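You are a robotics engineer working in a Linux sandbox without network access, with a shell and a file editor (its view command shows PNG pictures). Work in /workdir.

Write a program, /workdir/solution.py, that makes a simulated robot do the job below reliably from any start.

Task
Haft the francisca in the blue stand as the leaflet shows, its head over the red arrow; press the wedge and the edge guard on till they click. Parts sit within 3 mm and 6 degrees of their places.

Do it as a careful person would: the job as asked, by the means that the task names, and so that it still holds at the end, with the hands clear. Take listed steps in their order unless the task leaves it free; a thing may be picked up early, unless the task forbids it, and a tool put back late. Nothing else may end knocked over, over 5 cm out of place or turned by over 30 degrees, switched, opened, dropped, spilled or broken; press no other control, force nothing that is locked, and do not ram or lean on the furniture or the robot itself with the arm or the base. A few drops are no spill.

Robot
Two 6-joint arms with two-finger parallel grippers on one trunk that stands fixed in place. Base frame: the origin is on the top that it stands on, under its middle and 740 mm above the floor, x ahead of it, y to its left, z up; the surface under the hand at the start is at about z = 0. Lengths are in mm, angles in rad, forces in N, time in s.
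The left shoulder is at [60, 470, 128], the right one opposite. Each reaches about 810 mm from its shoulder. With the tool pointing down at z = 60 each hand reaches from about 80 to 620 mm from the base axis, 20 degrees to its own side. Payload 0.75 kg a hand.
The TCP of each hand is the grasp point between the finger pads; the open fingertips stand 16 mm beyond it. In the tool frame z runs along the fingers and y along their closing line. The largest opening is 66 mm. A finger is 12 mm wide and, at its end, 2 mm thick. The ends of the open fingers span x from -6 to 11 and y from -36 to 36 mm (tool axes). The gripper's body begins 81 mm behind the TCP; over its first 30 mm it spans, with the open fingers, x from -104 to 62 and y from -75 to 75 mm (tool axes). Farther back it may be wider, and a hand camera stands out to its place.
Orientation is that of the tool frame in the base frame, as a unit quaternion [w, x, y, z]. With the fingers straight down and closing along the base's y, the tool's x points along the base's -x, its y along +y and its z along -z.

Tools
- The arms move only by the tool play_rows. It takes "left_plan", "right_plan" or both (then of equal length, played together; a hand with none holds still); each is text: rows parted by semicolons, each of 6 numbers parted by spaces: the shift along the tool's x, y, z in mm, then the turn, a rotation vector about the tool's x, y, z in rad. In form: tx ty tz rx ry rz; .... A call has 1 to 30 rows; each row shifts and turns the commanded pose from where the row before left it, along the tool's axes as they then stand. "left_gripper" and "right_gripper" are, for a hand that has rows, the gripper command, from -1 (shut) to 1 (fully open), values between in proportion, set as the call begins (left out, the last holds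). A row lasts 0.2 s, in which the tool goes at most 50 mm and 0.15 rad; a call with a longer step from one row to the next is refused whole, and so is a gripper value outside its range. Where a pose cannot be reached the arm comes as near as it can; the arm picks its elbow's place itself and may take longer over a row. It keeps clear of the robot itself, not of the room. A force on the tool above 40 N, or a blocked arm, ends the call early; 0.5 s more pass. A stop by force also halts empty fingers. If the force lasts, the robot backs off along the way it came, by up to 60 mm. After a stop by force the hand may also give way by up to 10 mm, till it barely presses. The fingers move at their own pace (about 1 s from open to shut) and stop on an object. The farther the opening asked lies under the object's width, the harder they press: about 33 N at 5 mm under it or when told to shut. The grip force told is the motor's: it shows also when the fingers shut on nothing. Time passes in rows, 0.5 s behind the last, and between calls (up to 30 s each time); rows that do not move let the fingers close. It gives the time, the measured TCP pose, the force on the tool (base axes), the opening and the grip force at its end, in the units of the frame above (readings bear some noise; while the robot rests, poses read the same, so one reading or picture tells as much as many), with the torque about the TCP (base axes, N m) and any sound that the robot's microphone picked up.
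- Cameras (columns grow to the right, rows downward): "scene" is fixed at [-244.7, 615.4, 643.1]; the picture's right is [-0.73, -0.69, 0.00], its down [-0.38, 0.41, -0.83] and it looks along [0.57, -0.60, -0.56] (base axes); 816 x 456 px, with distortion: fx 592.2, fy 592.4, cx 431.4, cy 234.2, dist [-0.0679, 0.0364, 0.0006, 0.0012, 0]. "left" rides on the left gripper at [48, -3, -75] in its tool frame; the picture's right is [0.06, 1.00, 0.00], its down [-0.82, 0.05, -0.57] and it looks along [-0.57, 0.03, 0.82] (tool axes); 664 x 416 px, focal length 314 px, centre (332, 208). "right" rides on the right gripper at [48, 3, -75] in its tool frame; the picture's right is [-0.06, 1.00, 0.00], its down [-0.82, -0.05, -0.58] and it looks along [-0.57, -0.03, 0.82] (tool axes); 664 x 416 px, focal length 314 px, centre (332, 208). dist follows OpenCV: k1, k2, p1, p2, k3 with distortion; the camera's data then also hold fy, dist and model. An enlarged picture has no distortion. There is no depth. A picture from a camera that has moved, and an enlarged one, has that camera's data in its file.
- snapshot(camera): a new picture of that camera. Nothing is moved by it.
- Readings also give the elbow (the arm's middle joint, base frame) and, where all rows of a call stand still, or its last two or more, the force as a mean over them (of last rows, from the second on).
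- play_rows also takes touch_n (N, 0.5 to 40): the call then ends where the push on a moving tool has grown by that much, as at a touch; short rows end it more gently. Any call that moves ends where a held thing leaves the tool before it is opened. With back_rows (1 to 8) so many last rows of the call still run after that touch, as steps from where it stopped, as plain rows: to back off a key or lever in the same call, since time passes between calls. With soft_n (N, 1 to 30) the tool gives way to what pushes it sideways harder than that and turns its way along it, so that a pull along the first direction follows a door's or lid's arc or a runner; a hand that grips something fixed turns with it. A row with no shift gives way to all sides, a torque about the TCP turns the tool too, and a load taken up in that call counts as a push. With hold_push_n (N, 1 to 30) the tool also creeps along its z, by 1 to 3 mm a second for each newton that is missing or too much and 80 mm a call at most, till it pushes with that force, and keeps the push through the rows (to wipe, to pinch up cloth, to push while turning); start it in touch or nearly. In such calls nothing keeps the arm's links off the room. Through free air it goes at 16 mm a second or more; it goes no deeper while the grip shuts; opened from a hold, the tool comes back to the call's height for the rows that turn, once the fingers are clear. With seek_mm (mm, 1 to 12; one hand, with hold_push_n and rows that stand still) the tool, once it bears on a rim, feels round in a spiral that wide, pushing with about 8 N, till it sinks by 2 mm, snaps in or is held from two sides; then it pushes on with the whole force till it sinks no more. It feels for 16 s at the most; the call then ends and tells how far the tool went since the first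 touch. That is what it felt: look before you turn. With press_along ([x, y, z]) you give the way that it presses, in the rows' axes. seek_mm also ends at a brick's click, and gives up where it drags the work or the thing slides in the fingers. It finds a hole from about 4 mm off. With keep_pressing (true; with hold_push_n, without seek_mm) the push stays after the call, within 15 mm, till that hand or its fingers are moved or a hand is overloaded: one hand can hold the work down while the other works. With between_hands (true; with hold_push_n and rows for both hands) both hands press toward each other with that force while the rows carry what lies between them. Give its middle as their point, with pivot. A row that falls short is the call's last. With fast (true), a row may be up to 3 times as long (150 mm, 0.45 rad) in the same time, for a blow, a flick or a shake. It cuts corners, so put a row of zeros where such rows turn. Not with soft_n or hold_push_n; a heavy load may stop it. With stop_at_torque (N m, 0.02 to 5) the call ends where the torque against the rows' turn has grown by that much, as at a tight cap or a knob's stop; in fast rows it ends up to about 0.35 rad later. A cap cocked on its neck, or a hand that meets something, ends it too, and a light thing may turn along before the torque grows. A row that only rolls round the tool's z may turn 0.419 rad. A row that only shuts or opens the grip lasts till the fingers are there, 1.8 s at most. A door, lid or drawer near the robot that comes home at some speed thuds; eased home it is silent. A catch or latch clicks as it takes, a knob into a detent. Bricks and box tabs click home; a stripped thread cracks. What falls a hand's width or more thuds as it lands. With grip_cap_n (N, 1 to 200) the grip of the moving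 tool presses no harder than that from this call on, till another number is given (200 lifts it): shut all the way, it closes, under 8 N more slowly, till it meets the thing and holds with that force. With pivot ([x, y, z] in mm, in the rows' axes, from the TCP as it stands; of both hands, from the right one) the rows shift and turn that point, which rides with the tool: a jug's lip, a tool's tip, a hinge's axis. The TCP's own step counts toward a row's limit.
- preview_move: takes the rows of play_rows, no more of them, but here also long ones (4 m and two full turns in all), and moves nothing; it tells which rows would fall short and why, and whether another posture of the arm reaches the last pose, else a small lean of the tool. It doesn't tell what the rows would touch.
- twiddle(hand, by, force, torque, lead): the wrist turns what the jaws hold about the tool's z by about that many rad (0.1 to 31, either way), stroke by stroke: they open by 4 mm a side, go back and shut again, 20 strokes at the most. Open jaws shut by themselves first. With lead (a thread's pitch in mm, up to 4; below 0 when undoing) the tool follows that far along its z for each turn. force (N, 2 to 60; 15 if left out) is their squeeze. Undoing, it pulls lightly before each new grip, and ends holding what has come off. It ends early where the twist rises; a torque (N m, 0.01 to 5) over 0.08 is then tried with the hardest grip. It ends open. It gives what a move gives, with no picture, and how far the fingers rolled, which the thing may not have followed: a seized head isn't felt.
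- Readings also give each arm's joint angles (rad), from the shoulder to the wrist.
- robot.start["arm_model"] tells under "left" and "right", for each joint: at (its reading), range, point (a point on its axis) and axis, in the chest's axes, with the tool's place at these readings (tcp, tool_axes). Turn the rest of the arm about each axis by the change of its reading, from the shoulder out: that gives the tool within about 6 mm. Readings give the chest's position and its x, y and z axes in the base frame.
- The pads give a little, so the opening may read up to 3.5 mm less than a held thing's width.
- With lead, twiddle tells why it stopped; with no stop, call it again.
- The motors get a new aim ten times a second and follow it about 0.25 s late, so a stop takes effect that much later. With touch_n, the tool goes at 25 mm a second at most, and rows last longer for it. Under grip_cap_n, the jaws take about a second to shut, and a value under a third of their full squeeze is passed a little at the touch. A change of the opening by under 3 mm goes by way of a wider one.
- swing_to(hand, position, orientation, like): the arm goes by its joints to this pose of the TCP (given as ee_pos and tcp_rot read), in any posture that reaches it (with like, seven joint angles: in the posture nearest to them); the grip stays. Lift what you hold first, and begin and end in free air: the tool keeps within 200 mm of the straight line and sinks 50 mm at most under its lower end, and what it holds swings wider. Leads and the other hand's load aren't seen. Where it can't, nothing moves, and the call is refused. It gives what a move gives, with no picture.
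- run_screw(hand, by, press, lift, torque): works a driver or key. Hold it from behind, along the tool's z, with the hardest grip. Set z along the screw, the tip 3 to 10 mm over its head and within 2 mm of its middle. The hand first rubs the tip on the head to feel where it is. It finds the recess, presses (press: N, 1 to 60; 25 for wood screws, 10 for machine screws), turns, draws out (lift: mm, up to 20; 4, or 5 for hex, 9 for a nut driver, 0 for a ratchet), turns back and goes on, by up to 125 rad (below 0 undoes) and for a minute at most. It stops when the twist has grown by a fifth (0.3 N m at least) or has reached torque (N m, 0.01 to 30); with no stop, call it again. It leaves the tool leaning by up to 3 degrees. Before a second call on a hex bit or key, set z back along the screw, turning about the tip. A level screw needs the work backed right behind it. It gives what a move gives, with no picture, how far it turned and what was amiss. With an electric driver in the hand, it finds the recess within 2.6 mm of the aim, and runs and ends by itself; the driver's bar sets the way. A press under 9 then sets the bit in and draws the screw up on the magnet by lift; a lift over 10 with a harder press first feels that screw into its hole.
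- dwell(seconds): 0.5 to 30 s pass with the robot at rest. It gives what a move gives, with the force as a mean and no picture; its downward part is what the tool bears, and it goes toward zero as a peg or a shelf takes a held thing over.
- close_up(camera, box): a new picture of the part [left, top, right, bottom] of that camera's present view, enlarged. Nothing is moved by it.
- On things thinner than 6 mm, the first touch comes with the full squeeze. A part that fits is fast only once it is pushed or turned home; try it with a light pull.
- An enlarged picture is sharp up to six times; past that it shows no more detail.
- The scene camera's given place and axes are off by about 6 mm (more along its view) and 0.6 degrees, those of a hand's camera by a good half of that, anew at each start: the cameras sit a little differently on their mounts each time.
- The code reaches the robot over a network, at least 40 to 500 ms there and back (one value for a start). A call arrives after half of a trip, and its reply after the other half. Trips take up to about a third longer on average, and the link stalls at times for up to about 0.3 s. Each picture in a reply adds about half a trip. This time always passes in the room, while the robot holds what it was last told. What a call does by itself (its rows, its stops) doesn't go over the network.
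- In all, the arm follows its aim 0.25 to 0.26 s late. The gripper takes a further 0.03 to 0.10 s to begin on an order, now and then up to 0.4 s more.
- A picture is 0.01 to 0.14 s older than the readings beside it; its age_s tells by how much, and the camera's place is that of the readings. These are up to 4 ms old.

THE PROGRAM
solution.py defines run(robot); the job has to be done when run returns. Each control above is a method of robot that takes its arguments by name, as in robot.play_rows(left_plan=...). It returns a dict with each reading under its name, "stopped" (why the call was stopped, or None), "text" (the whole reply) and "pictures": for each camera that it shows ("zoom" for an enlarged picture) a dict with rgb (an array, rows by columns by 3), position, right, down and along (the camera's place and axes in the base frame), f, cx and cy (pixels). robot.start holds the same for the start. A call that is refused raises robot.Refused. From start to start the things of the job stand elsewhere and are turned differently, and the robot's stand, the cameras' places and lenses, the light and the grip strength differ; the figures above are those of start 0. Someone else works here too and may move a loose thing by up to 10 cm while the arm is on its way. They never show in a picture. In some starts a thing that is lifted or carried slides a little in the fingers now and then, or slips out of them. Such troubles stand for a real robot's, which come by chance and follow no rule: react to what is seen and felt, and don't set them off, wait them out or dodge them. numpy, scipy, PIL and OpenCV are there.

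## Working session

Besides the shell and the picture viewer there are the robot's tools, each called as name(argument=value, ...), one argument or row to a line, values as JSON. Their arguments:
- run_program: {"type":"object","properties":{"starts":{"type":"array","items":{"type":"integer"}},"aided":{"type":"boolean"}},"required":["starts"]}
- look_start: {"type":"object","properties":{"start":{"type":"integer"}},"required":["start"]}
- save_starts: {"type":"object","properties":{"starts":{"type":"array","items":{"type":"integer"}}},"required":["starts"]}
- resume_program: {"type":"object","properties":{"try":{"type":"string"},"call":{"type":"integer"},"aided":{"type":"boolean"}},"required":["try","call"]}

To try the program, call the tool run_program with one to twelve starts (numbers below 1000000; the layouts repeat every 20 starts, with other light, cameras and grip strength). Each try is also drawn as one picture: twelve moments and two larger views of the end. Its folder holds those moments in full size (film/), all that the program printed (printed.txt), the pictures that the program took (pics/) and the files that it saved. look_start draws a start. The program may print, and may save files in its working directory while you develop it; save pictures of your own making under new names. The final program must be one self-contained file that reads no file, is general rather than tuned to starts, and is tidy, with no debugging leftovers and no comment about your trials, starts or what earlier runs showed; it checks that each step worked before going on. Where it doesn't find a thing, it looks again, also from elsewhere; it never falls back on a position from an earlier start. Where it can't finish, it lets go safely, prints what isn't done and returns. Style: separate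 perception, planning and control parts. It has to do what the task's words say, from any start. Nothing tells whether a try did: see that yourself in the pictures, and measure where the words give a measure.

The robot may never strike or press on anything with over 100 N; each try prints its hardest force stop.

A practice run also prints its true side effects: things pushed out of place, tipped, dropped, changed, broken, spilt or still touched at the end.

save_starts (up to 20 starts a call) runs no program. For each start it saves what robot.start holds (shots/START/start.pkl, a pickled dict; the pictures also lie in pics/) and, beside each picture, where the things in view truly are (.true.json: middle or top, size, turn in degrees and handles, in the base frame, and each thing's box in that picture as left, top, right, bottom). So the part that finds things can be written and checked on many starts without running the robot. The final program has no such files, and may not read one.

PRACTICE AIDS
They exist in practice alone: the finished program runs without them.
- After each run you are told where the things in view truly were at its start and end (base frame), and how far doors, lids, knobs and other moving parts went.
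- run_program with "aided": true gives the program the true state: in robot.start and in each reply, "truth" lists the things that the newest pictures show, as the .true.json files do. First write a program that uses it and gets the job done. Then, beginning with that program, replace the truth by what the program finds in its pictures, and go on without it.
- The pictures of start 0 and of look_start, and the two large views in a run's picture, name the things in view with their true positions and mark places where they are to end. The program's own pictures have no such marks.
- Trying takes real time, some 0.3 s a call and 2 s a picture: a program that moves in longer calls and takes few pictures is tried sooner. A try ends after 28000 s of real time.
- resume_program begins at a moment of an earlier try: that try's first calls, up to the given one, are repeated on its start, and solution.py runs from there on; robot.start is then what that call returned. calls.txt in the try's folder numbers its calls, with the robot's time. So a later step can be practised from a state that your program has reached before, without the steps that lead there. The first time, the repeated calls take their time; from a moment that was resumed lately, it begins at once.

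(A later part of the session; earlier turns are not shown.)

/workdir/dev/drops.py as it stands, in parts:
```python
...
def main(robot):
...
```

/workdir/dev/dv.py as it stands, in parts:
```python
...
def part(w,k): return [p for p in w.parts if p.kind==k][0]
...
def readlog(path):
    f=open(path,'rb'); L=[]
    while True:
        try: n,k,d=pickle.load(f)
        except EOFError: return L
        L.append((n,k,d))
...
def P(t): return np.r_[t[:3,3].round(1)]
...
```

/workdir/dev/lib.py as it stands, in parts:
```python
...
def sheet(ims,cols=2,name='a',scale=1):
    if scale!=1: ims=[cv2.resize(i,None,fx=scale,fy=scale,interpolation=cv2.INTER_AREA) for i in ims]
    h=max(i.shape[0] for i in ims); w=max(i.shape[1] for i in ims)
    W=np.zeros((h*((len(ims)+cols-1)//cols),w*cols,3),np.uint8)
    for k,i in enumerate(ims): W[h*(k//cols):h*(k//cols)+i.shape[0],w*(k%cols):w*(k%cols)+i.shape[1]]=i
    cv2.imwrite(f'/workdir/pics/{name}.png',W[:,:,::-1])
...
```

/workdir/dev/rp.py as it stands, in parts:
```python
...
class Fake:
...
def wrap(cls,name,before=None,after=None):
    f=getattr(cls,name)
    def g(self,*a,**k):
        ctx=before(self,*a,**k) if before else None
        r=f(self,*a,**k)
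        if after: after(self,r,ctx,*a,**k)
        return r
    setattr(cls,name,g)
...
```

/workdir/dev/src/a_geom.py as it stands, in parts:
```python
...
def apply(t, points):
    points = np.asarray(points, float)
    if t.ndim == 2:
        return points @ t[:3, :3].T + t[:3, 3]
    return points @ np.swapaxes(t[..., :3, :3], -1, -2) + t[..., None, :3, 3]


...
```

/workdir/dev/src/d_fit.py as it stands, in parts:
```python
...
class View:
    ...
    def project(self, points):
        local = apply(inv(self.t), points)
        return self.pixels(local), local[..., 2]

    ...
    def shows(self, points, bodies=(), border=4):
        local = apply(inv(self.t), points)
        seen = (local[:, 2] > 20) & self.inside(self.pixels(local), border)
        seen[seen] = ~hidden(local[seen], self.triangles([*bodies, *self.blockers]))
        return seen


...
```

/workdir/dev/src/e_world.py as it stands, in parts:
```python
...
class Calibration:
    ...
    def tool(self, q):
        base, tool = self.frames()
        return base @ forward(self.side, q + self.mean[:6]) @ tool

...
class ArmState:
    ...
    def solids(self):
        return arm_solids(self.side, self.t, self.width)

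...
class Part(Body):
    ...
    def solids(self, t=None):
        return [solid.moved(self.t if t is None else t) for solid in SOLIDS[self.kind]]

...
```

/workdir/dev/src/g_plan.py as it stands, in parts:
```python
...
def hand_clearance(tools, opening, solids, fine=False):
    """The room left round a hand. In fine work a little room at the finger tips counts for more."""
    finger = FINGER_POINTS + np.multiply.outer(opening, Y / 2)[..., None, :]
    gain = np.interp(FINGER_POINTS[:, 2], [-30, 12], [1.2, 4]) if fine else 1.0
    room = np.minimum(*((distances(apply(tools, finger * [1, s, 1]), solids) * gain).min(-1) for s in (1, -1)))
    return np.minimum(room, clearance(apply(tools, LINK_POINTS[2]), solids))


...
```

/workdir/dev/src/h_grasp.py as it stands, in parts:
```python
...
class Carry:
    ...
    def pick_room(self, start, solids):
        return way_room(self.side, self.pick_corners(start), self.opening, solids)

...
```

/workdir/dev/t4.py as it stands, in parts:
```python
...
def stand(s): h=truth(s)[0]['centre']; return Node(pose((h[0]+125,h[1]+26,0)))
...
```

run_program(
  starts=[71,72,74,75,78,79],
  aided=true,
)

```text
start 71: the program ran to its end; ended at 246 s after 112 calls; force stops 0; side effects: none; picture: runs/039_start71/film.png
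truly, at the start (base frame, mm): short hickory haft middle [195.0, 54.0, 25.0], turned 0.0 degrees; brass grip ring middle [382.0, 276.0, 17.0], turned 21.0 degrees; leather grip middle [229.0, 102.0, 36.0], turned 83.0 degrees; brass grip ring middle [481.0, 66.0, 7.0], turned 80.0 degrees; copper collar middle [399.0, -66.0, 14.0], turned 162.0 degrees; blunt francisca head middle [350.0, -224.0, 73.0], turned 91.0 degrees; walnut wedge middle [265.0, -175.0, 32.0], turned -90.0 degrees; red leather edge guard middle [89.0, 1.0, 14.0], turned -106.0 degrees; leaflet middle [564.0, 340.0, 133.0], turned -90.0 degrees
truly, at the end (base frame, mm): short hickory haft middle [192.0, 30.0, 33.0], turned -1.0 degrees; brass grip ring middle [382.0, 276.0, 17.0], turned 21.0 degrees; leather grip middle [193.0, 111.0, 20.0], turned 144.0 degrees; brass grip ring middle [481.0, 66.0, 7.0], turned 80.0 degrees; copper collar middle [399.0, -66.0, 14.0], turned 162.0 degrees; blunt francisca head middle [379.0, -156.0, 45.0], turned -89.0 degrees; walnut wedge middle [319.0, 18.0, 18.0], turned 122.0 degrees; red leather edge guard middle [89.0, 1.0, 14.0], turned -106.0 degrees; leaflet middle [564.0, 340.0, 133.0], turned -90.0 degrees
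dropped wedge [320.6 -18.1 211.1]
dropped head [ 374.2 -103.3  164. ]
dropped haft [195.4 206.8  99.1]
Traceback (most recent call last):
  File "/workdir/dev/drops.py", line 20, in main
    w.unknown=[UNSEEN_THINGS]; h.arm.go(raised_tool(h.arm.state),30.); w.unknown=[]
                               ~~~~~~~~^^^^^^^^^^^^^^^^^^^^^^^^^^^^^^
  File "/workdir/dev/src/k_control.py", line 101, in go
    self.follow(line(self.state.t, t)[1:], speed, free)
    ~~~~~~~~~~~^^^^^^^^^^^^^^^^^^^^^^^^^^^^^^^^^^^^^^^^
  File "/workdir/dev/src/k_control.py", line 95, in follow
    self.play(self.joints.aims(path), speed)
    ~~~~~~~~~^^^^^^^^^^^^^^^^^^^^^^^^^^^^^^^
  File "/workdir/dev/src/k_control.py", line 88, in play
    raise Trouble("the %s arm was stopped: %s" % (self.side, reply["stopped"] or "out of reach"))
lib.Trouble: the left arm was stopped: out of reach

start 72: the program ran to its end; ended at 231 s after 101 calls; force stops 0; side effects: fr haft is still touched; picture: runs/039_start72/film.png
truly, at the start (base frame, mm): short hickory haft middle [145.0, 4.0, 25.0], turned 0.0 degrees; brass grip ring middle [334.0, 117.0, 7.0], turned -2.0 degrees; leather grip middle [381.0, 242.0, 37.0], turned 81.0 degrees; brass grip ring middle [55.0, 97.0, 7.0], turned -20.0 degrees; copper collar middle [158.0, 209.0, 14.0], turned 59.0 degrees; blunt francisca head middle [300.0, -274.0, 73.0], turned 91.0 degrees; walnut wedge middle [214.0, -225.0, 32.0], turned -90.0 degrees; red leather edge guard middle [377.0, -67.0, 14.0], turned -100.0 degrees; leaflet middle [496.0, 347.0, 133.0], turned -89.0 degrees
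truly, at the end (base frame, mm): short hickory haft middle [266.0, 354.0, 55.0], turned -121.0 degrees; brass grip ring middle [334.0, 117.0, 7.0], turned -2.0 degrees; leather grip middle [382.0, 241.0, 35.0], turned 85.0 degrees; brass grip ring middle [55.0, 97.0, 7.0], turned -20.0 degrees; blunt francisca head middle [424.0, -98.0, 9.0], turned 33.0 degrees; walnut wedge middle [206.0, -135.0, 2.0], turned 179.0 degrees; red leather edge guard middle [349.0, -59.0, 8.0], turned -84.0 degrees; leaflet middle [500.0, 347.0, 133.0], turned -89.0 degrees
dropped wedge [ 244.6 -162.5  144.1]
dropped head [324.9 -96.6 211.2]
Traceback (most recent call last):
  File "/workdir/dev/drops.py", line 15, in main
    if not h.pick(): print('no pick',kind); continue
           ~~~~~~^^
  File "/workdir/dev/src/m_handle.py", line 78, in pick
    self.take()
    ~~~~~~~~~^^
  File "/workdir/dev/full.py", line 10, in g
    r=f(self,*a,**k)
  File "/workdir/dev/src/m_handle.py", line 91, in take
    self.lose("is not between the fingers as it should be")
    ~~~~~~~~~^^^^^^^^^^^^^^^^^^^^^^^^^^^^^^^^^^^^^^^^^^^^^^
  File "/workdir/dev/src/m_handle.py", line 28, in lose
    raise Trouble("the %s %s" % (self.part.kind, why))
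lib.Trouble: the haft is not between the fingers as it should be

start 74: the program ran to its end; ended at 210 s after 98 calls; force stops 0; side effects: none; picture: runs/039_start74/film.png
truly, at the start (base frame, mm): short hickory haft middle [245.0, -46.0, 25.0], turned 0.0 degrees; brass grip ring middle [191.0, 198.0, 7.0], turned -63.0 degrees; leather grip middle [474.0, 0.0, 45.0], turned -58.0 degrees; brass grip ring middle [358.0, 381.0, 7.0], turned -45.0 degrees; copper collar middle [494.0, -95.0, 14.0], turned 24.0 degrees; blunt francisca head middle [400.0, -324.0, 73.0], turned 91.0 degrees; walnut wedge middle [314.0, -275.0, 32.0], turned -90.0 degrees; red leather edge guard middle [374.0, -192.0, 14.0], turned 174.0 degrees; leaflet middle [597.0, 252.0, 133.0], turned -88.0 degrees
truly, at the end (base frame, mm): short hickory haft middle [493.0, 61.0, 15.0], turned 17.0 degrees; brass grip ring middle [191.0, 198.0, 7.0], turned -63.0 degrees; leather grip middle [498.0, -67.0, 45.0], turned -4.0 degrees; brass grip ring middle [358.0, 381.0, 7.0], turned -45.0 degrees; copper collar middle [494.0, -95.0, 14.0], turned 24.0 degrees; blunt francisca head middle [400.0, -324.0, 73.0], turned 91.0 degrees; walnut wedge middle [353.0, -98.0, 10.0], turned -92.0 degrees; red leather edge guard middle [374.0, -192.0, 14.0], turned 174.0 degrees
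dropped wedge [ 379.  -100.9  231.1]
Traceback (most recent call last):
  File "/workdir/dev/drops.py", line 14, in main
    c=j.planner.direct(p); h=Handler(w,j.eyes,j.arms,j.planner,c); make_room(j.arms,c.side)
                             ~~~~~~~^^^^^^^^^^^^^^^^^^^^^^^^^^^^^
  File "/workdir/dev/src/m_handle.py", line 10, in __init__
    self.part, self.side, self.arm = carry.part, carry.side, arms[carry.side]
                                     ^^^^^^^^^^
AttributeError: 'NoneType' object has no attribute 'part'
dropped haft [316.5  44.8  94.1]

start 75: the program ran to its end; ended at 250 s after 109 calls; force stops 0; side effects: none; picture: runs/039_start75/film.png
truly, at the start (base frame, mm): short hickory haft middle [145.0, 54.0, 25.0], turned 0.0 degrees; brass grip ring middle [12.0, 293.0, 7.0], turned 109.0 degrees; leather grip middle [307.0, 72.0, 53.0], turned 50.0 degrees; brass grip ring middle [316.0, 174.0, 7.0], turned 97.0 degrees; copper collar middle [204.0, 95.0, 19.0], turned -142.0 degrees; blunt francisca head middle [300.0, -224.0, 73.0], turned 91.0 degrees; walnut wedge middle [215.0, -175.0, 32.0], turned -90.0 degrees; red leather edge guard middle [420.0, -78.0, 14.0], turned -65.0 degrees; leaflet middle [481.0, 216.0, 133.0], turned -86.0 degrees
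truly, at the end (base frame, mm): short hickory haft middle [232.0, 86.0, 21.0], turned -25.0 degrees; brass grip ring middle [12.0, 293.0, 7.0], turned 109.0 degrees; leather grip middle [358.0, 64.0, 26.0], turned 95.0 degrees; brass grip ring middle [316.0, 174.0, 7.0], turned 97.0 degrees; copper collar middle [204.0, 96.0, 19.0], turned -142.0 degrees; blunt francisca head middle [425.0, -229.0, 9.0], turned 38.0 degrees; walnut wedge middle [184.0, 40.0, 2.0], turned 174.0 degrees; red leather edge guard middle [420.0, -78.0, 14.0], turned -65.0 degrees; leaflet middle [481.0, 216.0, 133.0], turned -86.0 degrees
dropped wedge [250.4 -71.3 166.6]
dropped head [ 312.2 -149.8  127.5]
dropped haft [126.  199.1 121.4]

start 78: the program ran to its end; ended at 225 s after 100 calls; force stops 0; side effects: none; picture: runs/039_start78/film.png
truly, at the start (base frame, mm): short hickory haft middle [195.0, 4.0, 25.0], turned 0.0 degrees; brass grip ring middle [332.0, 358.0, 17.0], turned -122.0 degrees; leather grip middle [339.0, 140.0, 24.0], turned 13.0 degrees; brass grip ring middle [84.0, 237.0, 7.0], turned -70.0 degrees; copper collar middle [374.0, 176.0, 24.0], turned -147.0 degrees; blunt francisca head middle [350.0, -274.0, 73.0], turned 91.0 degrees; walnut wedge middle [264.0, -225.0, 32.0], turned -90.0 degrees; red leather edge guard middle [338.0, -455.0, 14.0], turned 177.0 degrees; leaflet middle [554.0, 250.0, 133.0], turned -90.0 degrees
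truly, at the end (base frame, mm): short hickory haft middle [376.0, 3.0, 18.0], turned 33.0 degrees; brass grip ring middle [332.0, 358.0, 17.0], turned -122.0 degrees; leather grip middle [348.0, 143.0, 24.0], turned 30.0 degrees; brass grip ring middle [84.0, 237.0, 7.0], turned -70.0 degrees; copper collar middle [374.0, 176.0, 24.0], turned -147.0 degrees; blunt francisca head middle [350.0, -275.0, 83.0], turned 95.0 degrees; walnut wedge middle [288.0, -170.0, 16.0], turned 90.0 degrees; red leather edge guard middle [338.0, -455.0, 14.0], turned 177.0 degrees; leaflet middle [554.0, 250.0, 133.0], turned -90.0 degrees
dropped wedge [ 289.7 -186.9  111.7]
Traceback (most recent call last):
  File "/workdir/dev/drops.py", line 15, in main
    if not h.pick(): print('no pick',kind); continue
           ~~~~~~^^
  File "/workdir/dev/src/m_handle.py", line 79, in pick
    arm.go(shifted(arm.state.t, (carry.back + 20) * Z), 5.0 if part.kind in PLACES else 10.0, free=False)
    ~~~~~~^^^^^^^^^^^^^^^^^^^^^^^^^^^^^^^^^^^^^^^^^^^^^^^^^^^^^^^^^^^^^^^^^^^^^^^^^^^^^^^^^^^^^^^^^^^^^^^
  File "/workdir/dev/src/k_control.py", line 101, in go
    self.follow(line(self.state.t, t)[1:], speed, free)
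    ~~~~~~~~~~~^^^^^^^^^^^^^^^^^^^^^^^^^^^^^^^^^^^^^^^^
  File "/workdir/dev/src/k_control.py", line 95, in follow
    self.play(self.joints.aims(path), speed)
    ~~~~~~~~~^^^^^^^^^^^^^^^^^^^^^^^^^^^^^^^
  File "/workdir/dev/src/k_control.py", line 88, in play
    raise Trouble("the %s arm was stopped: %s" % (self.side, reply["stopped"] or "out of reach"))
lib.Trouble: the right arm was stopped: stopped in row 14 (right hand): the held thing left the tool; the commanded pose is now the measured one
dropped haft [237.8 119.6  91.1]

start 79: the program ran to its end; ended at 224 s after 110 calls; force stops 0; side effects: none; picture: runs/039_start79/film.png
truly, at the start (base frame, mm): short hickory haft middle [245.0, 54.0, 25.0], turned 0.0 degrees; brass grip ring middle [529.0, -10.0, 7.0], turned 50.0 degrees; leather grip middle [322.0, 231.0, 55.0], turned -155.0 degrees; brass grip ring middle [139.0, 289.0, 7.0], turned -80.0 degrees; copper collar middle [187.0, 113.0, 14.0], turned 95.0 degrees; blunt francisca head middle [400.0, -224.0, 73.0], turned 91.0 degrees; walnut wedge middle [315.0, -175.0, 32.0], turned -90.0 degrees; red leather edge guard middle [246.0, -295.0, 8.0], turned 113.0 degrees; leaflet middle [546.0, 380.0, 133.0], turned -92.0 degrees
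truly, at the end (base frame, mm): short hickory haft middle [260.0, 49.0, 16.0], turned 33.0 degrees; brass grip ring middle [529.0, -10.0, 7.0], turned 50.0 degrees; leather grip middle [322.0, 231.0, 55.0], turned -155.0 degrees; brass grip ring middle [139.0, 289.0, 7.0], turned -80.0 degrees; copper collar middle [176.0, 106.0, 14.0], turned 106.0 degrees; blunt francisca head middle [326.0, -224.0, 23.0], turned -10.0 degrees; walnut wedge middle [347.0, -221.0, 12.0], turned -104.0 degrees; red leather edge guard middle [246.0, -295.0, 8.0], turned 113.0 degrees; leaflet middle [546.0, 380.0, 133.0], turned -92.0 degrees
dropped wedge [371.7 -73.5 198.7]
dropped head [ 391.8 -166.2  105.3]
dropped haft [249.8 209.  163.6]
```

```bash
cd /workdir/dev; cat > t70.py <<'EOF'
from dv import *
def load(run):
    w,views,before,at,T=pickle.load(open(glob.glob(f'/workdir/runs/{run}*/drops.pkl')[0],'rb'))
    for _,v in views+[(0,before)]: v.smooth=cv2.GaussianBlur(v.rgb.astype(np.float32),(0,0),0.8)
    for p in w.parts: p.mesh=MESHES[p.kind]
    return w,views,before,at,T
if __name__=='__main__':
    ims=[]
    for s in (71,74,75,78,79,72):
        w,views,before,at,T=load(f'039_start{s}'); ims.append(views[0][1].rgb); print(s,[k for k,v in views])
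    sheet(ims,2)
EOF
python3 t70.py
```

```text
71 ['scene', 'wedge', 'wedge', 'wedge', 'head', 'head', 'head', 'haft', 'haft', 'haft']
74 ['scene', 'wedge', 'wedge', 'wedge', 'haft', 'haft', 'haft']
75 ['scene', 'wedge', 'wedge', 'wedge', 'head', 'head', 'head', 'haft', 'haft', 'haft']
78 ['scene', 'haft']
79 ['scene', 'wedge', 'wedge', 'wedge', 'head', 'head', 'head', 'haft', 'haft', 'haft']
72 ['scene', 'wedge', 'wedge', 'wedge', 'head', 'head', 'head']
```

View /workdir/pics/a.png

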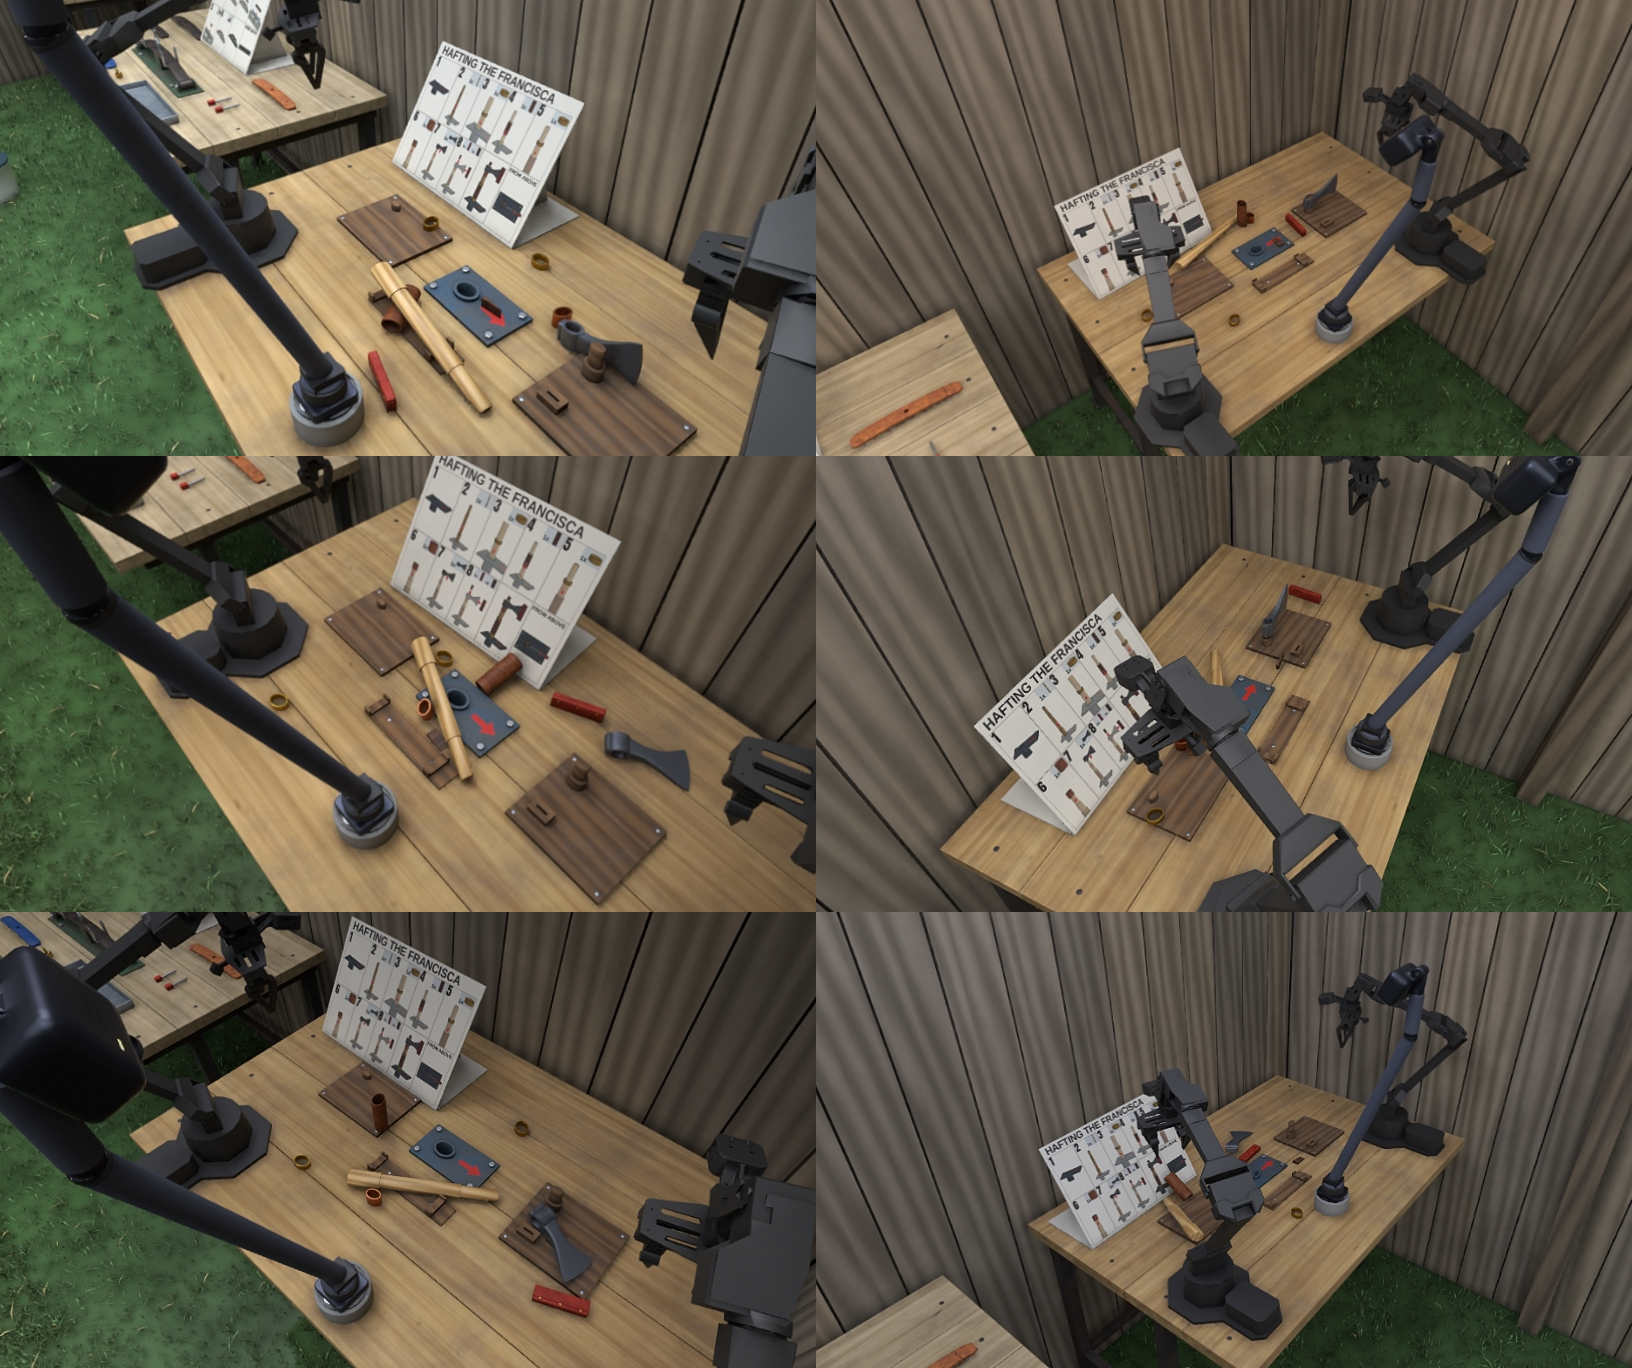

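```bash
cd /workdir/runs/039_start72; grep -n "TROUBLE" -B8 dev.txt | cut -c1-200 | tail -14; tail -32 calls.txt | cut -c1-150 | head -12; grep -n TROUBLE ../039_start78/dev.txt | cut -c1-150; cd /workdir/dev; python3 - <<'EOF'
from dv import *
L=readlog('../runs/039_start72/log.pkl')
for n in range(72,90):
    nm,k,d=L[n]; print(n,nm,{a:b for a,b in k.items() if 'gripper' in a},d.get('left_ee_pos'),d.get('left_gripper_width'),d.get('right_ee_pos'),d.get('right_gripper_width'))
EOF
```

```text
9-  travel left [227. 215. 263.] err 2.6 call 29
10-  locate left True [-2.5 -1.  -1.5  0.  -0.1 -0.1]
11-  travel left [229. 400. 329.] err 1.6 call 34
12:  !! TROUBLE the right arm finds no clear way call 34
--
37-   fit 4 head [0.77] E[ 0.2 -0.9 -0.2] y-1 t1/91 L 0.84 arm 1.0/0.5
38-   fit 5 head [0.73] E[ 0.2 -0.8  1.3] y-1 t1/91 L 0.80 arm 0.4/0.2
39-  take [-0.5  0.4 -0.5  0.   0.2  0.5] width 14.8
40-   hold 6 0.75 [ 0.8  0.7 -0.7 -0.6 -2.2 -1.2] 14.7 E[ 0.6 -1.   1.5] y31 t3/91
41-  travel right [ 229. -402.  331.] err 2.3 call 76
42-  travel left [146.  -9.  80.] err 2.5 call 78
43-   fit 7 haft [0.79] E[-0.8  0.   0.7] y0 t90/90 L 1.11 arm 3.7/0.1
44-   fit 8 haft [0.8] E[-0.8  0.7  0.6] y0 t90/90 L 1.12 arm 0.7/0.2
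45:  !! TROUBLE the haft is not between the fingers as it should be call 84
70 146.5 s play_rows
71 146.7 s snapshot
72 149.9 s play_rows
73 152.5 s play_rows
74 154.6 s play_rows
75 156.2 s play_rows
76 166.2 s play_rows
77 167.3 s play_rows
78 171.8 s play_rows
79 172.0 s snapshot
80 173.9 s play_rows
81 174.2 s snapshot
12:  !! TROUBLE the right arm finds no clear way call 29
47:  !! TROUBLE the right arm was stopped: stopped in row 14 (right hand): the held thing left the tool; the commanded pose is now the measured one ca
48:  !! TROUBLE the head has slipped out of the fingers call 74
55:  !! TROUBLE the head has slipped out of the fingers call 92
56:  !! TROUBLE the head has slipped out of the fingers call 93
57:  !! TROUBLE the head has slipped out of the fingers call 94
58:  !! TROUBLE the head has slipped out of the fingers call 95
59:  !! TROUBLE the head has slipped out of the fingers call 96
63:  !! TROUBLE the head has slipped out of the fingers call 100
72 play_rows {} [228.4, 400.2, 314.8] 66.0 [326.6, -149.6, 238.2] 14.7
73 play_rows {'right_gripper': 1.0} [228.4, 400.2, 314.8] 66.0 [326.3, -151.5, 234.8] 66.1
74 play_rows {} [228.4, 400.2, 314.8] 66.0 [325.4, -171.2, 281.8] 66.1
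75 play_rows {} [228.4, 400.2, 314.8] 66.0 [325.4, -171.8, 332.9] 66.1
76 play_rows {} [228.4, 400.2, 314.8] 66.0 [227.8, -402.2, 328.7] 66.1
77 play_rows {'left_gripper': 0.5612716963284605} [228.5, 400.5, 314.8] 52.2 [227.7, -402.3, 328.5] 66.1
78 play_rows {} [151.9, -4.5, 73.7] 52.2 [227.6, -402.6, 328.2] 66.1
79 snapshot {} None None None None
80 play_rows {} [150.7, 6.1, 43.6] 52.2 [227.3, -402.8, 328.0] 66.1
81 snapshot {} None None None None
82 play_rows {} [149.4, 9.9, 32.4] 52.2 [227.2, -402.9, 327.9] 66.1
83 play_rows {} [148.1, 12.1, 23.5] 52.2 [227.2, -403.0, 327.8] 66.1
84 play_rows {'left_gripper': -1.0} [160.3, 13.2, 22.8] 19.9 [227.2, -403.1, 327.7] 66.1
85 play_rows {} [231.8, 399.0, 318.0] 19.8 [227.0, -403.6, 327.5] 66.1
86 play_rows {'left_gripper': 1.0} [232.0, 399.8, 317.8] 65.8 [227.0, -403.7, 327.5] 66.1
87 snapshot {} None None None None
88 play_rows {} [231.8, 399.9, 317.6] 65.8 [249.2, -351.9, 301.0] 66.1
89 snapshot {} None None None None
```

```bash
cd /workdir/dev; cat rp.py | head -40; ls ../runs/039_start72 ../runs/039_start72/pics | tr '\n' ' '; cat ov.py
```

```text
"""replays a logged run with the code that it ran: python3 -c 'import rp' with RUN=028"""
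import os,glob,sys
RUN=glob.glob('/workdir/runs/%s*'%os.environ['RUN'])[0]; os.environ.setdefault('SRC',RUN+'/src')
from dv import *
import lib
class Done(BaseException): pass
class Fake:
    class Refused(Exception): pass
    def __init__(s,until=10**9):
        s.L=readlog(RUN+'/log.pkl'); s.start=withrgb(s.L[0][2]); s.i=0; s.n=0; s.until=until
    def __getattr__(s,n):
        def f(**k):
            s.i+=1; s.n+=1
            if s.i>=len(s.L) or s.n>s.until: raise Done
            m,kk,d=s.L[s.i]; assert m==n,(s.i,m,n); s.last=withrgb(d); return s.last
        return f
def wrap(cls,name,before=None,after=None):
    f=getattr(cls,name)
    def g(self,*a,**k):
        ctx=before(self,*a,**k) if before else None
        r=f(self,*a,**k)
        if after: after(self,r,ctx,*a,**k)
        return r
    setattr(cls,name,g)
def go(r):
    try: lib.run(r)
    except Done: pass
../runs/039_start72: calls.txt dev.txt drops.pkl film film.png log.pkl o001_wedge.jpg o002_wedge.jpg o003_hold.jpg o004_head.jpg o005_head.jpg o006_hold.jpg o007_haft.jpg o008_haft.jpg pics printed.txt solution.py  ../runs/039_start72/pics: 000_left.json 000_left.png 000_right.json 000_right.png 000_scene.json 000_scene.png 002_left.json 002_left.png 003_right.json 003_right.png 004_scene.json 004_scene.png 013_scene.json 013_scene.png 014_scene.json 014_scene.png 016_left.json 016_left.png 017_zoom.json 017_zoom.png 019_zoom.json 019_zoom.png 020_zoom.json 020_zoom.png 022_left.json 022_left.png 023_zoom.json 023_zoom.png 024_zoom.json 024_zoom.png 026_zoom.json 026_zoom.png 028_left.json 028_left.png 029_zoom.json 029_zoom.png 031_zoom.json 031_zoom.png 032_zoom.json 032_zoom.png 033_zoom.json 033_zoom.png 035_left.json 035_left.png 036_zoom.json 036_zoom.png 038_zoom.json 038_zoom.png 039_zoom.json 039_zoom.png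 043_right.json 043_right.png 044_zoom.json 044_zoom.png 045_zoom.json 045_zoom.png 048_right.json 048_right.png 049_zoom.json 049_zoom.png 052_right.json 052_right.png 055_scene.json 055_scene.png 059_right.json 059_right.png 061_right.json 061_right.png 067_right.json 067_right.png 076_right.json 076_right.png 078_right.json 078_right.png 087_right.json 087_right.png 097_left.json 097_left.png 099_left.json 099_left.png 107_scene.json 107_scene.png 109_right.json 109_right.png 112_right.json 112_right.png 115_left.json 115_left.png 119_right.json 119_right.png 121_right.json 121_right.png 123_right.json 123_right.png import sys,glob,cv2,numpy as np
run=glob.glob('/workdir/runs/%s*'%sys.argv[1])[0]
ims=[cv2.imread(glob.glob(run+'/o%03d_*.jpg'%int(k))[0]) for k in sys.argv[2:]]
for k,i in zip(sys.argv[2:],ims): cv2.putText(i,k,(5,20),0,0.7,(0,255,255),2)
W=1400; rows=[]; cur=[]
for i in ims:
    if i.shape[1]>W: i=cv2.resize(i,None,fx=W/i.shape[1],fy=W/i.shape[1],interpolation=cv2.INTER_AREA)
    if sum(c.shape[1] for c in cur)+i.shape[1]>W: rows.append(cur); cur=[]
    cur.append(i)
rows.append(cur)
out=[]
for r in rows:
    h=max(i.shape[0] for i in r); x=np.hstack([np.pad(i,((0,h-i.shape[0]),(0,0),(0,0))) for i in r]); out.append(np.pad(x,((0,0),(0,W-x.shape[1]),(0,0))))
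cv2.imwrite('/workdir/pics/a.png',np.vstack(out))
```

```bash
cd /workdir/dev; python3 - <<'EOF'
import os; os.environ['RUN']='039_start72'; os.environ['SRC']='/workdir/dev/src'
from rp import *
import drops
def tk(h):
    if h.part.kind!='haft': return
    c=h.carry; tool=h.part.t@h.pinch; print('cost',c.cost,'w',c.width,c.opening,c.back,'tool',tool.round(2)); sol=h.world.solids([h.part])
    for s in (1,-1): print(apply(tool,[(-1,s*c.opening/2,16),(8.8,s*c.opening/2,16)]), apply(tool,[(-1,s*c.width/2,16),(8.8,s*c.width/2,16)]))
    print('room',c.pick_room(h.part.t,sol), hand_clearance(tool[None],np.array([c.opening]),sol), hand_clearance(tool[None],np.array([c.width]),sol),P(h.world.stand.t),P(h.part.t))
wrap(Handler,'take',tk)
def gr(a,x,c,o):
    if a.side=='left': print('grip',o,P(c),P(a.state.t),a.state.width,a.state.force)
wrap(Arm,'grip',lambda a,o:a.state.t,gr)
os.chdir('/tmp'); r=Fake(84)
drops.Rec=lambda r:r; drops.F.instrument=lambda r:None
drops.main(r)
EOF
python3 ov.py 039_start72 7 8
```

```text
dropped wedge [ 244.6 -162.5  144.1]
dropped head [324.9 -96.6 211.2]
grip 51.5219659788392 [228.5 401.5 327.3] [228.6 401.8 327.3] 52.2 [1.7 1.3 1.6]
cost 1.1116025403784449 w 29.521965978839198 51.5219659788392 50.0 tool [[  0.01   1.    -0.07 144.5 ]
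 [  0.98   0.     0.2    6.05]
 [  0.2   -0.07  -0.98  30.69]
 [  0.     0.     0.     1.  ]]
[[169.13   8.37  13.12]
 [169.23  17.97  15.1 ]] [[158.15   8.34  13.86]
 [158.26  17.94  15.83]]
[[117.72   8.22  16.58]
 [117.83  17.82  18.55]] [[128.7    8.25  15.84]
 [128.8   17.85  17.81]]
room (np.float64(30.0), np.float64(0.0)) [9.16] [9.77] [264.2  28.5   0. ] [143.6 160.7  24.6]
grip 0 [144.4   6.   31.2] [156.6   7.2  30.6] 19.9 [4.6 1.8 2.5]
Traceback (most recent call last):
  File "/workdir/dev/drops.py", line 15, in main
    if not h.pick(): print('no pick',kind); continue
           ~~~~~~^^
  File "/workdir/dev/src/m_handle.py", line 78, in pick
    self.take()
    ~~~~~~~~~^^
  File "/workdir/dev/rp.py", line 21, in g
    r=f(self,*a,**k)
  File "/workdir/dev/src/m_handle.py", line 91, in take
    self.lose("is not between the fingers as it should be")
    ~~~~~~~~~^^^^^^^^^^^^^^^^^^^^^^^^^^^^^^^^^^^^^^^^^^^^^^
  File "/workdir/dev/src/m_handle.py", line 28, in lose
    raise Trouble("the %s %s" % (self.part.kind, why))
lib.Trouble: the haft is not between the fingers as it should be
Traceback (most recent call last):
  File "/workdir/dev/drops.py", line 23, in main
    for a in j.arms.values(): a.park()
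                              ~~~~~~^^
  File "/workdir/dev/src/k_control.py", line 137, in park
    self.travel(park_tool(self.side, swing))
    ~~~~~~~~~~~^^^^^^^^^^^^^^^^^^^^^^^^^^^^^
  File "/workdir/dev/src/k_control.py", line 133, in travel
    self.follow(forward(self.side, q[1:]), 22.0 if self.state.held else 36.0)
    ~~~~~~~~~~~^^^^^^^^^^^^^^^^^^^^^^^^^^^^^^^^^^^^^^^^^^^^^^^^^^^^^^^^^^^^^^
  File "/workdir/dev/src/k_control.py", line 95, in follow
    self.play(self.joints.aims(path), speed)
    ~~~~~~~~~^^^^^^^^^^^^^^^^^^^^^^^^^^^^^^^
  File "/workdir/dev/src/k_control.py", line 84, in play
    reply = self.note(self.robot.play_rows(**{self.side + "_plan": rows}))
                      ~~~~~~~~~~~~~~~~~~~~^^^^^^^^^^^^^^^^^^^^^^^^^^^^^^^
  File "/workdir/dev/rp.py", line 14, in f
    if s.i>=len(s.L) or s.n>s.until: raise Done
                                     ^^^^^^^^^^
rp.Done
```

View /workdir/pics/a.png

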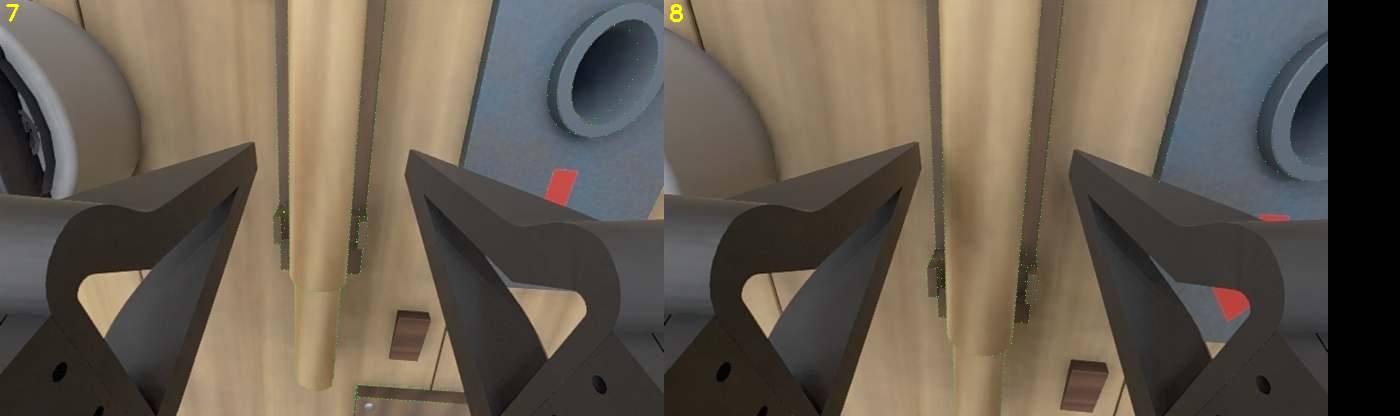

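```bash
cd /workdir/runs; for f in 02[6-9]*/dev.txt 03*/dev.txt; do awk -v f=$f '/^CARRY/{c=($2=="haft")?$0:""} c!=""&&/take|TROUBLE/{print f, substr(c,7,75), "|", $0; c=""}' $f; done | sed -e 's/spot None//' -e 's/.dev.txt//' -e 's/back 50 grasp//' -e 's/call.*|/|/' | cut -c1-150
```

```text
028_start17 haft left cost 0.8  w 30 open 52  [ -0.   -5.1 154.7] |   take [ 1.1 -0.1 -0.4 -0.2 -0.1  0. ] width 29.0
029_start37 haft left cost 0.8  w 30 open 52  [ -0.   -5.1 154.7] |   take [ 0.5  1.1  2.5 -0.3  0.3 -0.3] width 27.6
029_start5 haft left cost 0.8  w 30 open 52  [ -0.   -6.  153.5] |   take [0.4 0.1 1.5 0.4 0.2 0.1] width 28.4
030_start43 haft right cost 2.1  w 30 open 52 back 28 grasp [ -1.8  -6.7 149.2 |   take [ 1.5  1.2  0.2 -0.1  0.3 -0.3] width 27.6
030_start45 haft left cost 0.8  w 30 open 52  [ -0.   -6.  153.5] |   take [-0.9 -0.7 -1.   0.3 -0.1 -0. ] width 29.3
032_start44 haft left cost 1.0  w 30 open 52  [ -1.3  -5.  154.7] |   take [ 0.3 -0.2  1.4 -0.   0.1 -0. ] width 27.5
032_start46 haft right cost 1.0  w 30 open 52  [ -1.8  -6.7 149.2 |   take [-2.  -0.8 -0.2  0.3 -0.4 -0.2] width 28.3
033_start47 haft right cost 3.2  w 28 open 39  [ -1.5  -2.6 156.3 |   take [ 0.   0.3  0.6  0.  -0.1 -0.3] width 24.4
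033_start47 haft right cost 5.7 spot [520.  -84.   13.4] w 30 open 41  [ 0 |   !! TROUBLE the haft is not where it was thought to be call 337
033_start47 haft right cost 1.4  w 30 open 52  [ -0.5  -1.9 152.9 |   !! TROUBLE the haft is not where it was thought to be call 357
033_start47 haft right cost 2.9 spot [ 500.  -596.    13.4] w 30 open 52   |   !! TROUBLE the haft is not where it was thought to be call 380
033_start53 haft right cost 1.0  w 30 open 52  [ -1.8  -6.7 149.2 |   take [-1.4  0.5  0.2 -0.3 -0.  -0.1] width 27.5
033_start56 haft right cost 1.8  w 30 open 52  [  1.8   6.7 149.2 |   take [ 0.2  0.7 -0.2 -0.1 -0.1 -0.4] width 27.5
033_start66 haft right cost 1.0  w 30 open 52  [ -1.8  -6.7 149.2 |   take [-1.1  0.2 -0.4 -0.1 -0.1 -0. ] width 27.8
034_start67 haft right cost 4.0  w 30 open 41  [  0.8  -2.9 156.3 |   !! TROUBLE the right arm was stopped: out of reach call 88
034_start67 haft right cost 5.2  w 30 open 52 back 28 grasp [  1.8   6.7 179.2 |   take [ 1.2 -1.3 -0.3  0.1  0.1 -0.3] width 27.9
034_start86 haft right cost 1.1  w 30 open 52  [ -1.8  -6.7 149.2 |   take [-1.8  0.3  0.5  0.1 -0.2 -0.4] width 27.6
036_start40 haft right cost 1.1  w 30 open 52  [ -1.8  -6.7 149.2 |   take [-0.7  0.2  0.7 -0.3 -0.2 -0.2] width 27.5
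036_start41 haft left cost 0.8  w 30 open 52  [ -0.   -6.  153.5] |   take [-0.1 -0.1  0.7 -0.   0.   0.4] width 28.3
036_start42 haft left cost 0.8  w 30 open 52  [ -0.   -5.1 154.7] |   take [ 0.5  1.   0.4 -0.1 -0.1  0.2] width 28.8
036_start48 haft right cost 1.7  w 30 open 52  [  1.8   6.7 149.2 |   take [-0.   0.9  0.9 -0.2 -0.4  0. ] width 27.5
036_start50 haft right cost 1.7  w 30 open 52  [  1.8   6.7 149.2 |   take [ 0.4 -0.5  0.7  0.1  0.  -0.1] width 27.6
```

```bash
cd /workdir/dev; cat > t71.py <<'EOF'
from t70 import *
ims=[]
for s in (71,74,75,79,72):
    w,views,before,at,T=load(f'039_start{s}'); c=np.array([t for t in T if 'wedge' in t['name']][-1]['centre'],float); row=[]
    vs=sorted([v for k,v in views[1:] if v.shows(c[None],border=30)[0]],key=lambda v:v.project(c)[1])[:4]
    for v in [views[0][1]]+vs:
        p,d=v.project(c); h=60*v.f/d; M=np.array([[130/h,0,130-130/h*p[0]],[0,130/h,130-130/h*p[1]]]); row.append(cv2.warpAffine(v.rgb,M,(260,260),flags=cv2.INTER_CUBIC))
    ims+=row+[0*row[0]]*(5-len(row)); print(s,c,[round(float(v.project(c)[1])) for v in vs])
sheet(ims,5)
EOF
python3 t71.py
```

```text
71 [319.  18.  18.] [347, 357, 385, 395]
74 [353. -98.  10.] [356, 392, 413, 420]
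75 [184.  40.   2.] [398, 408, 412, 466]
79 [ 347. -221.   12.] [380, 381, 416, 417]
72 [ 206. -135.    2.] [361, 379, 425, 429]
```

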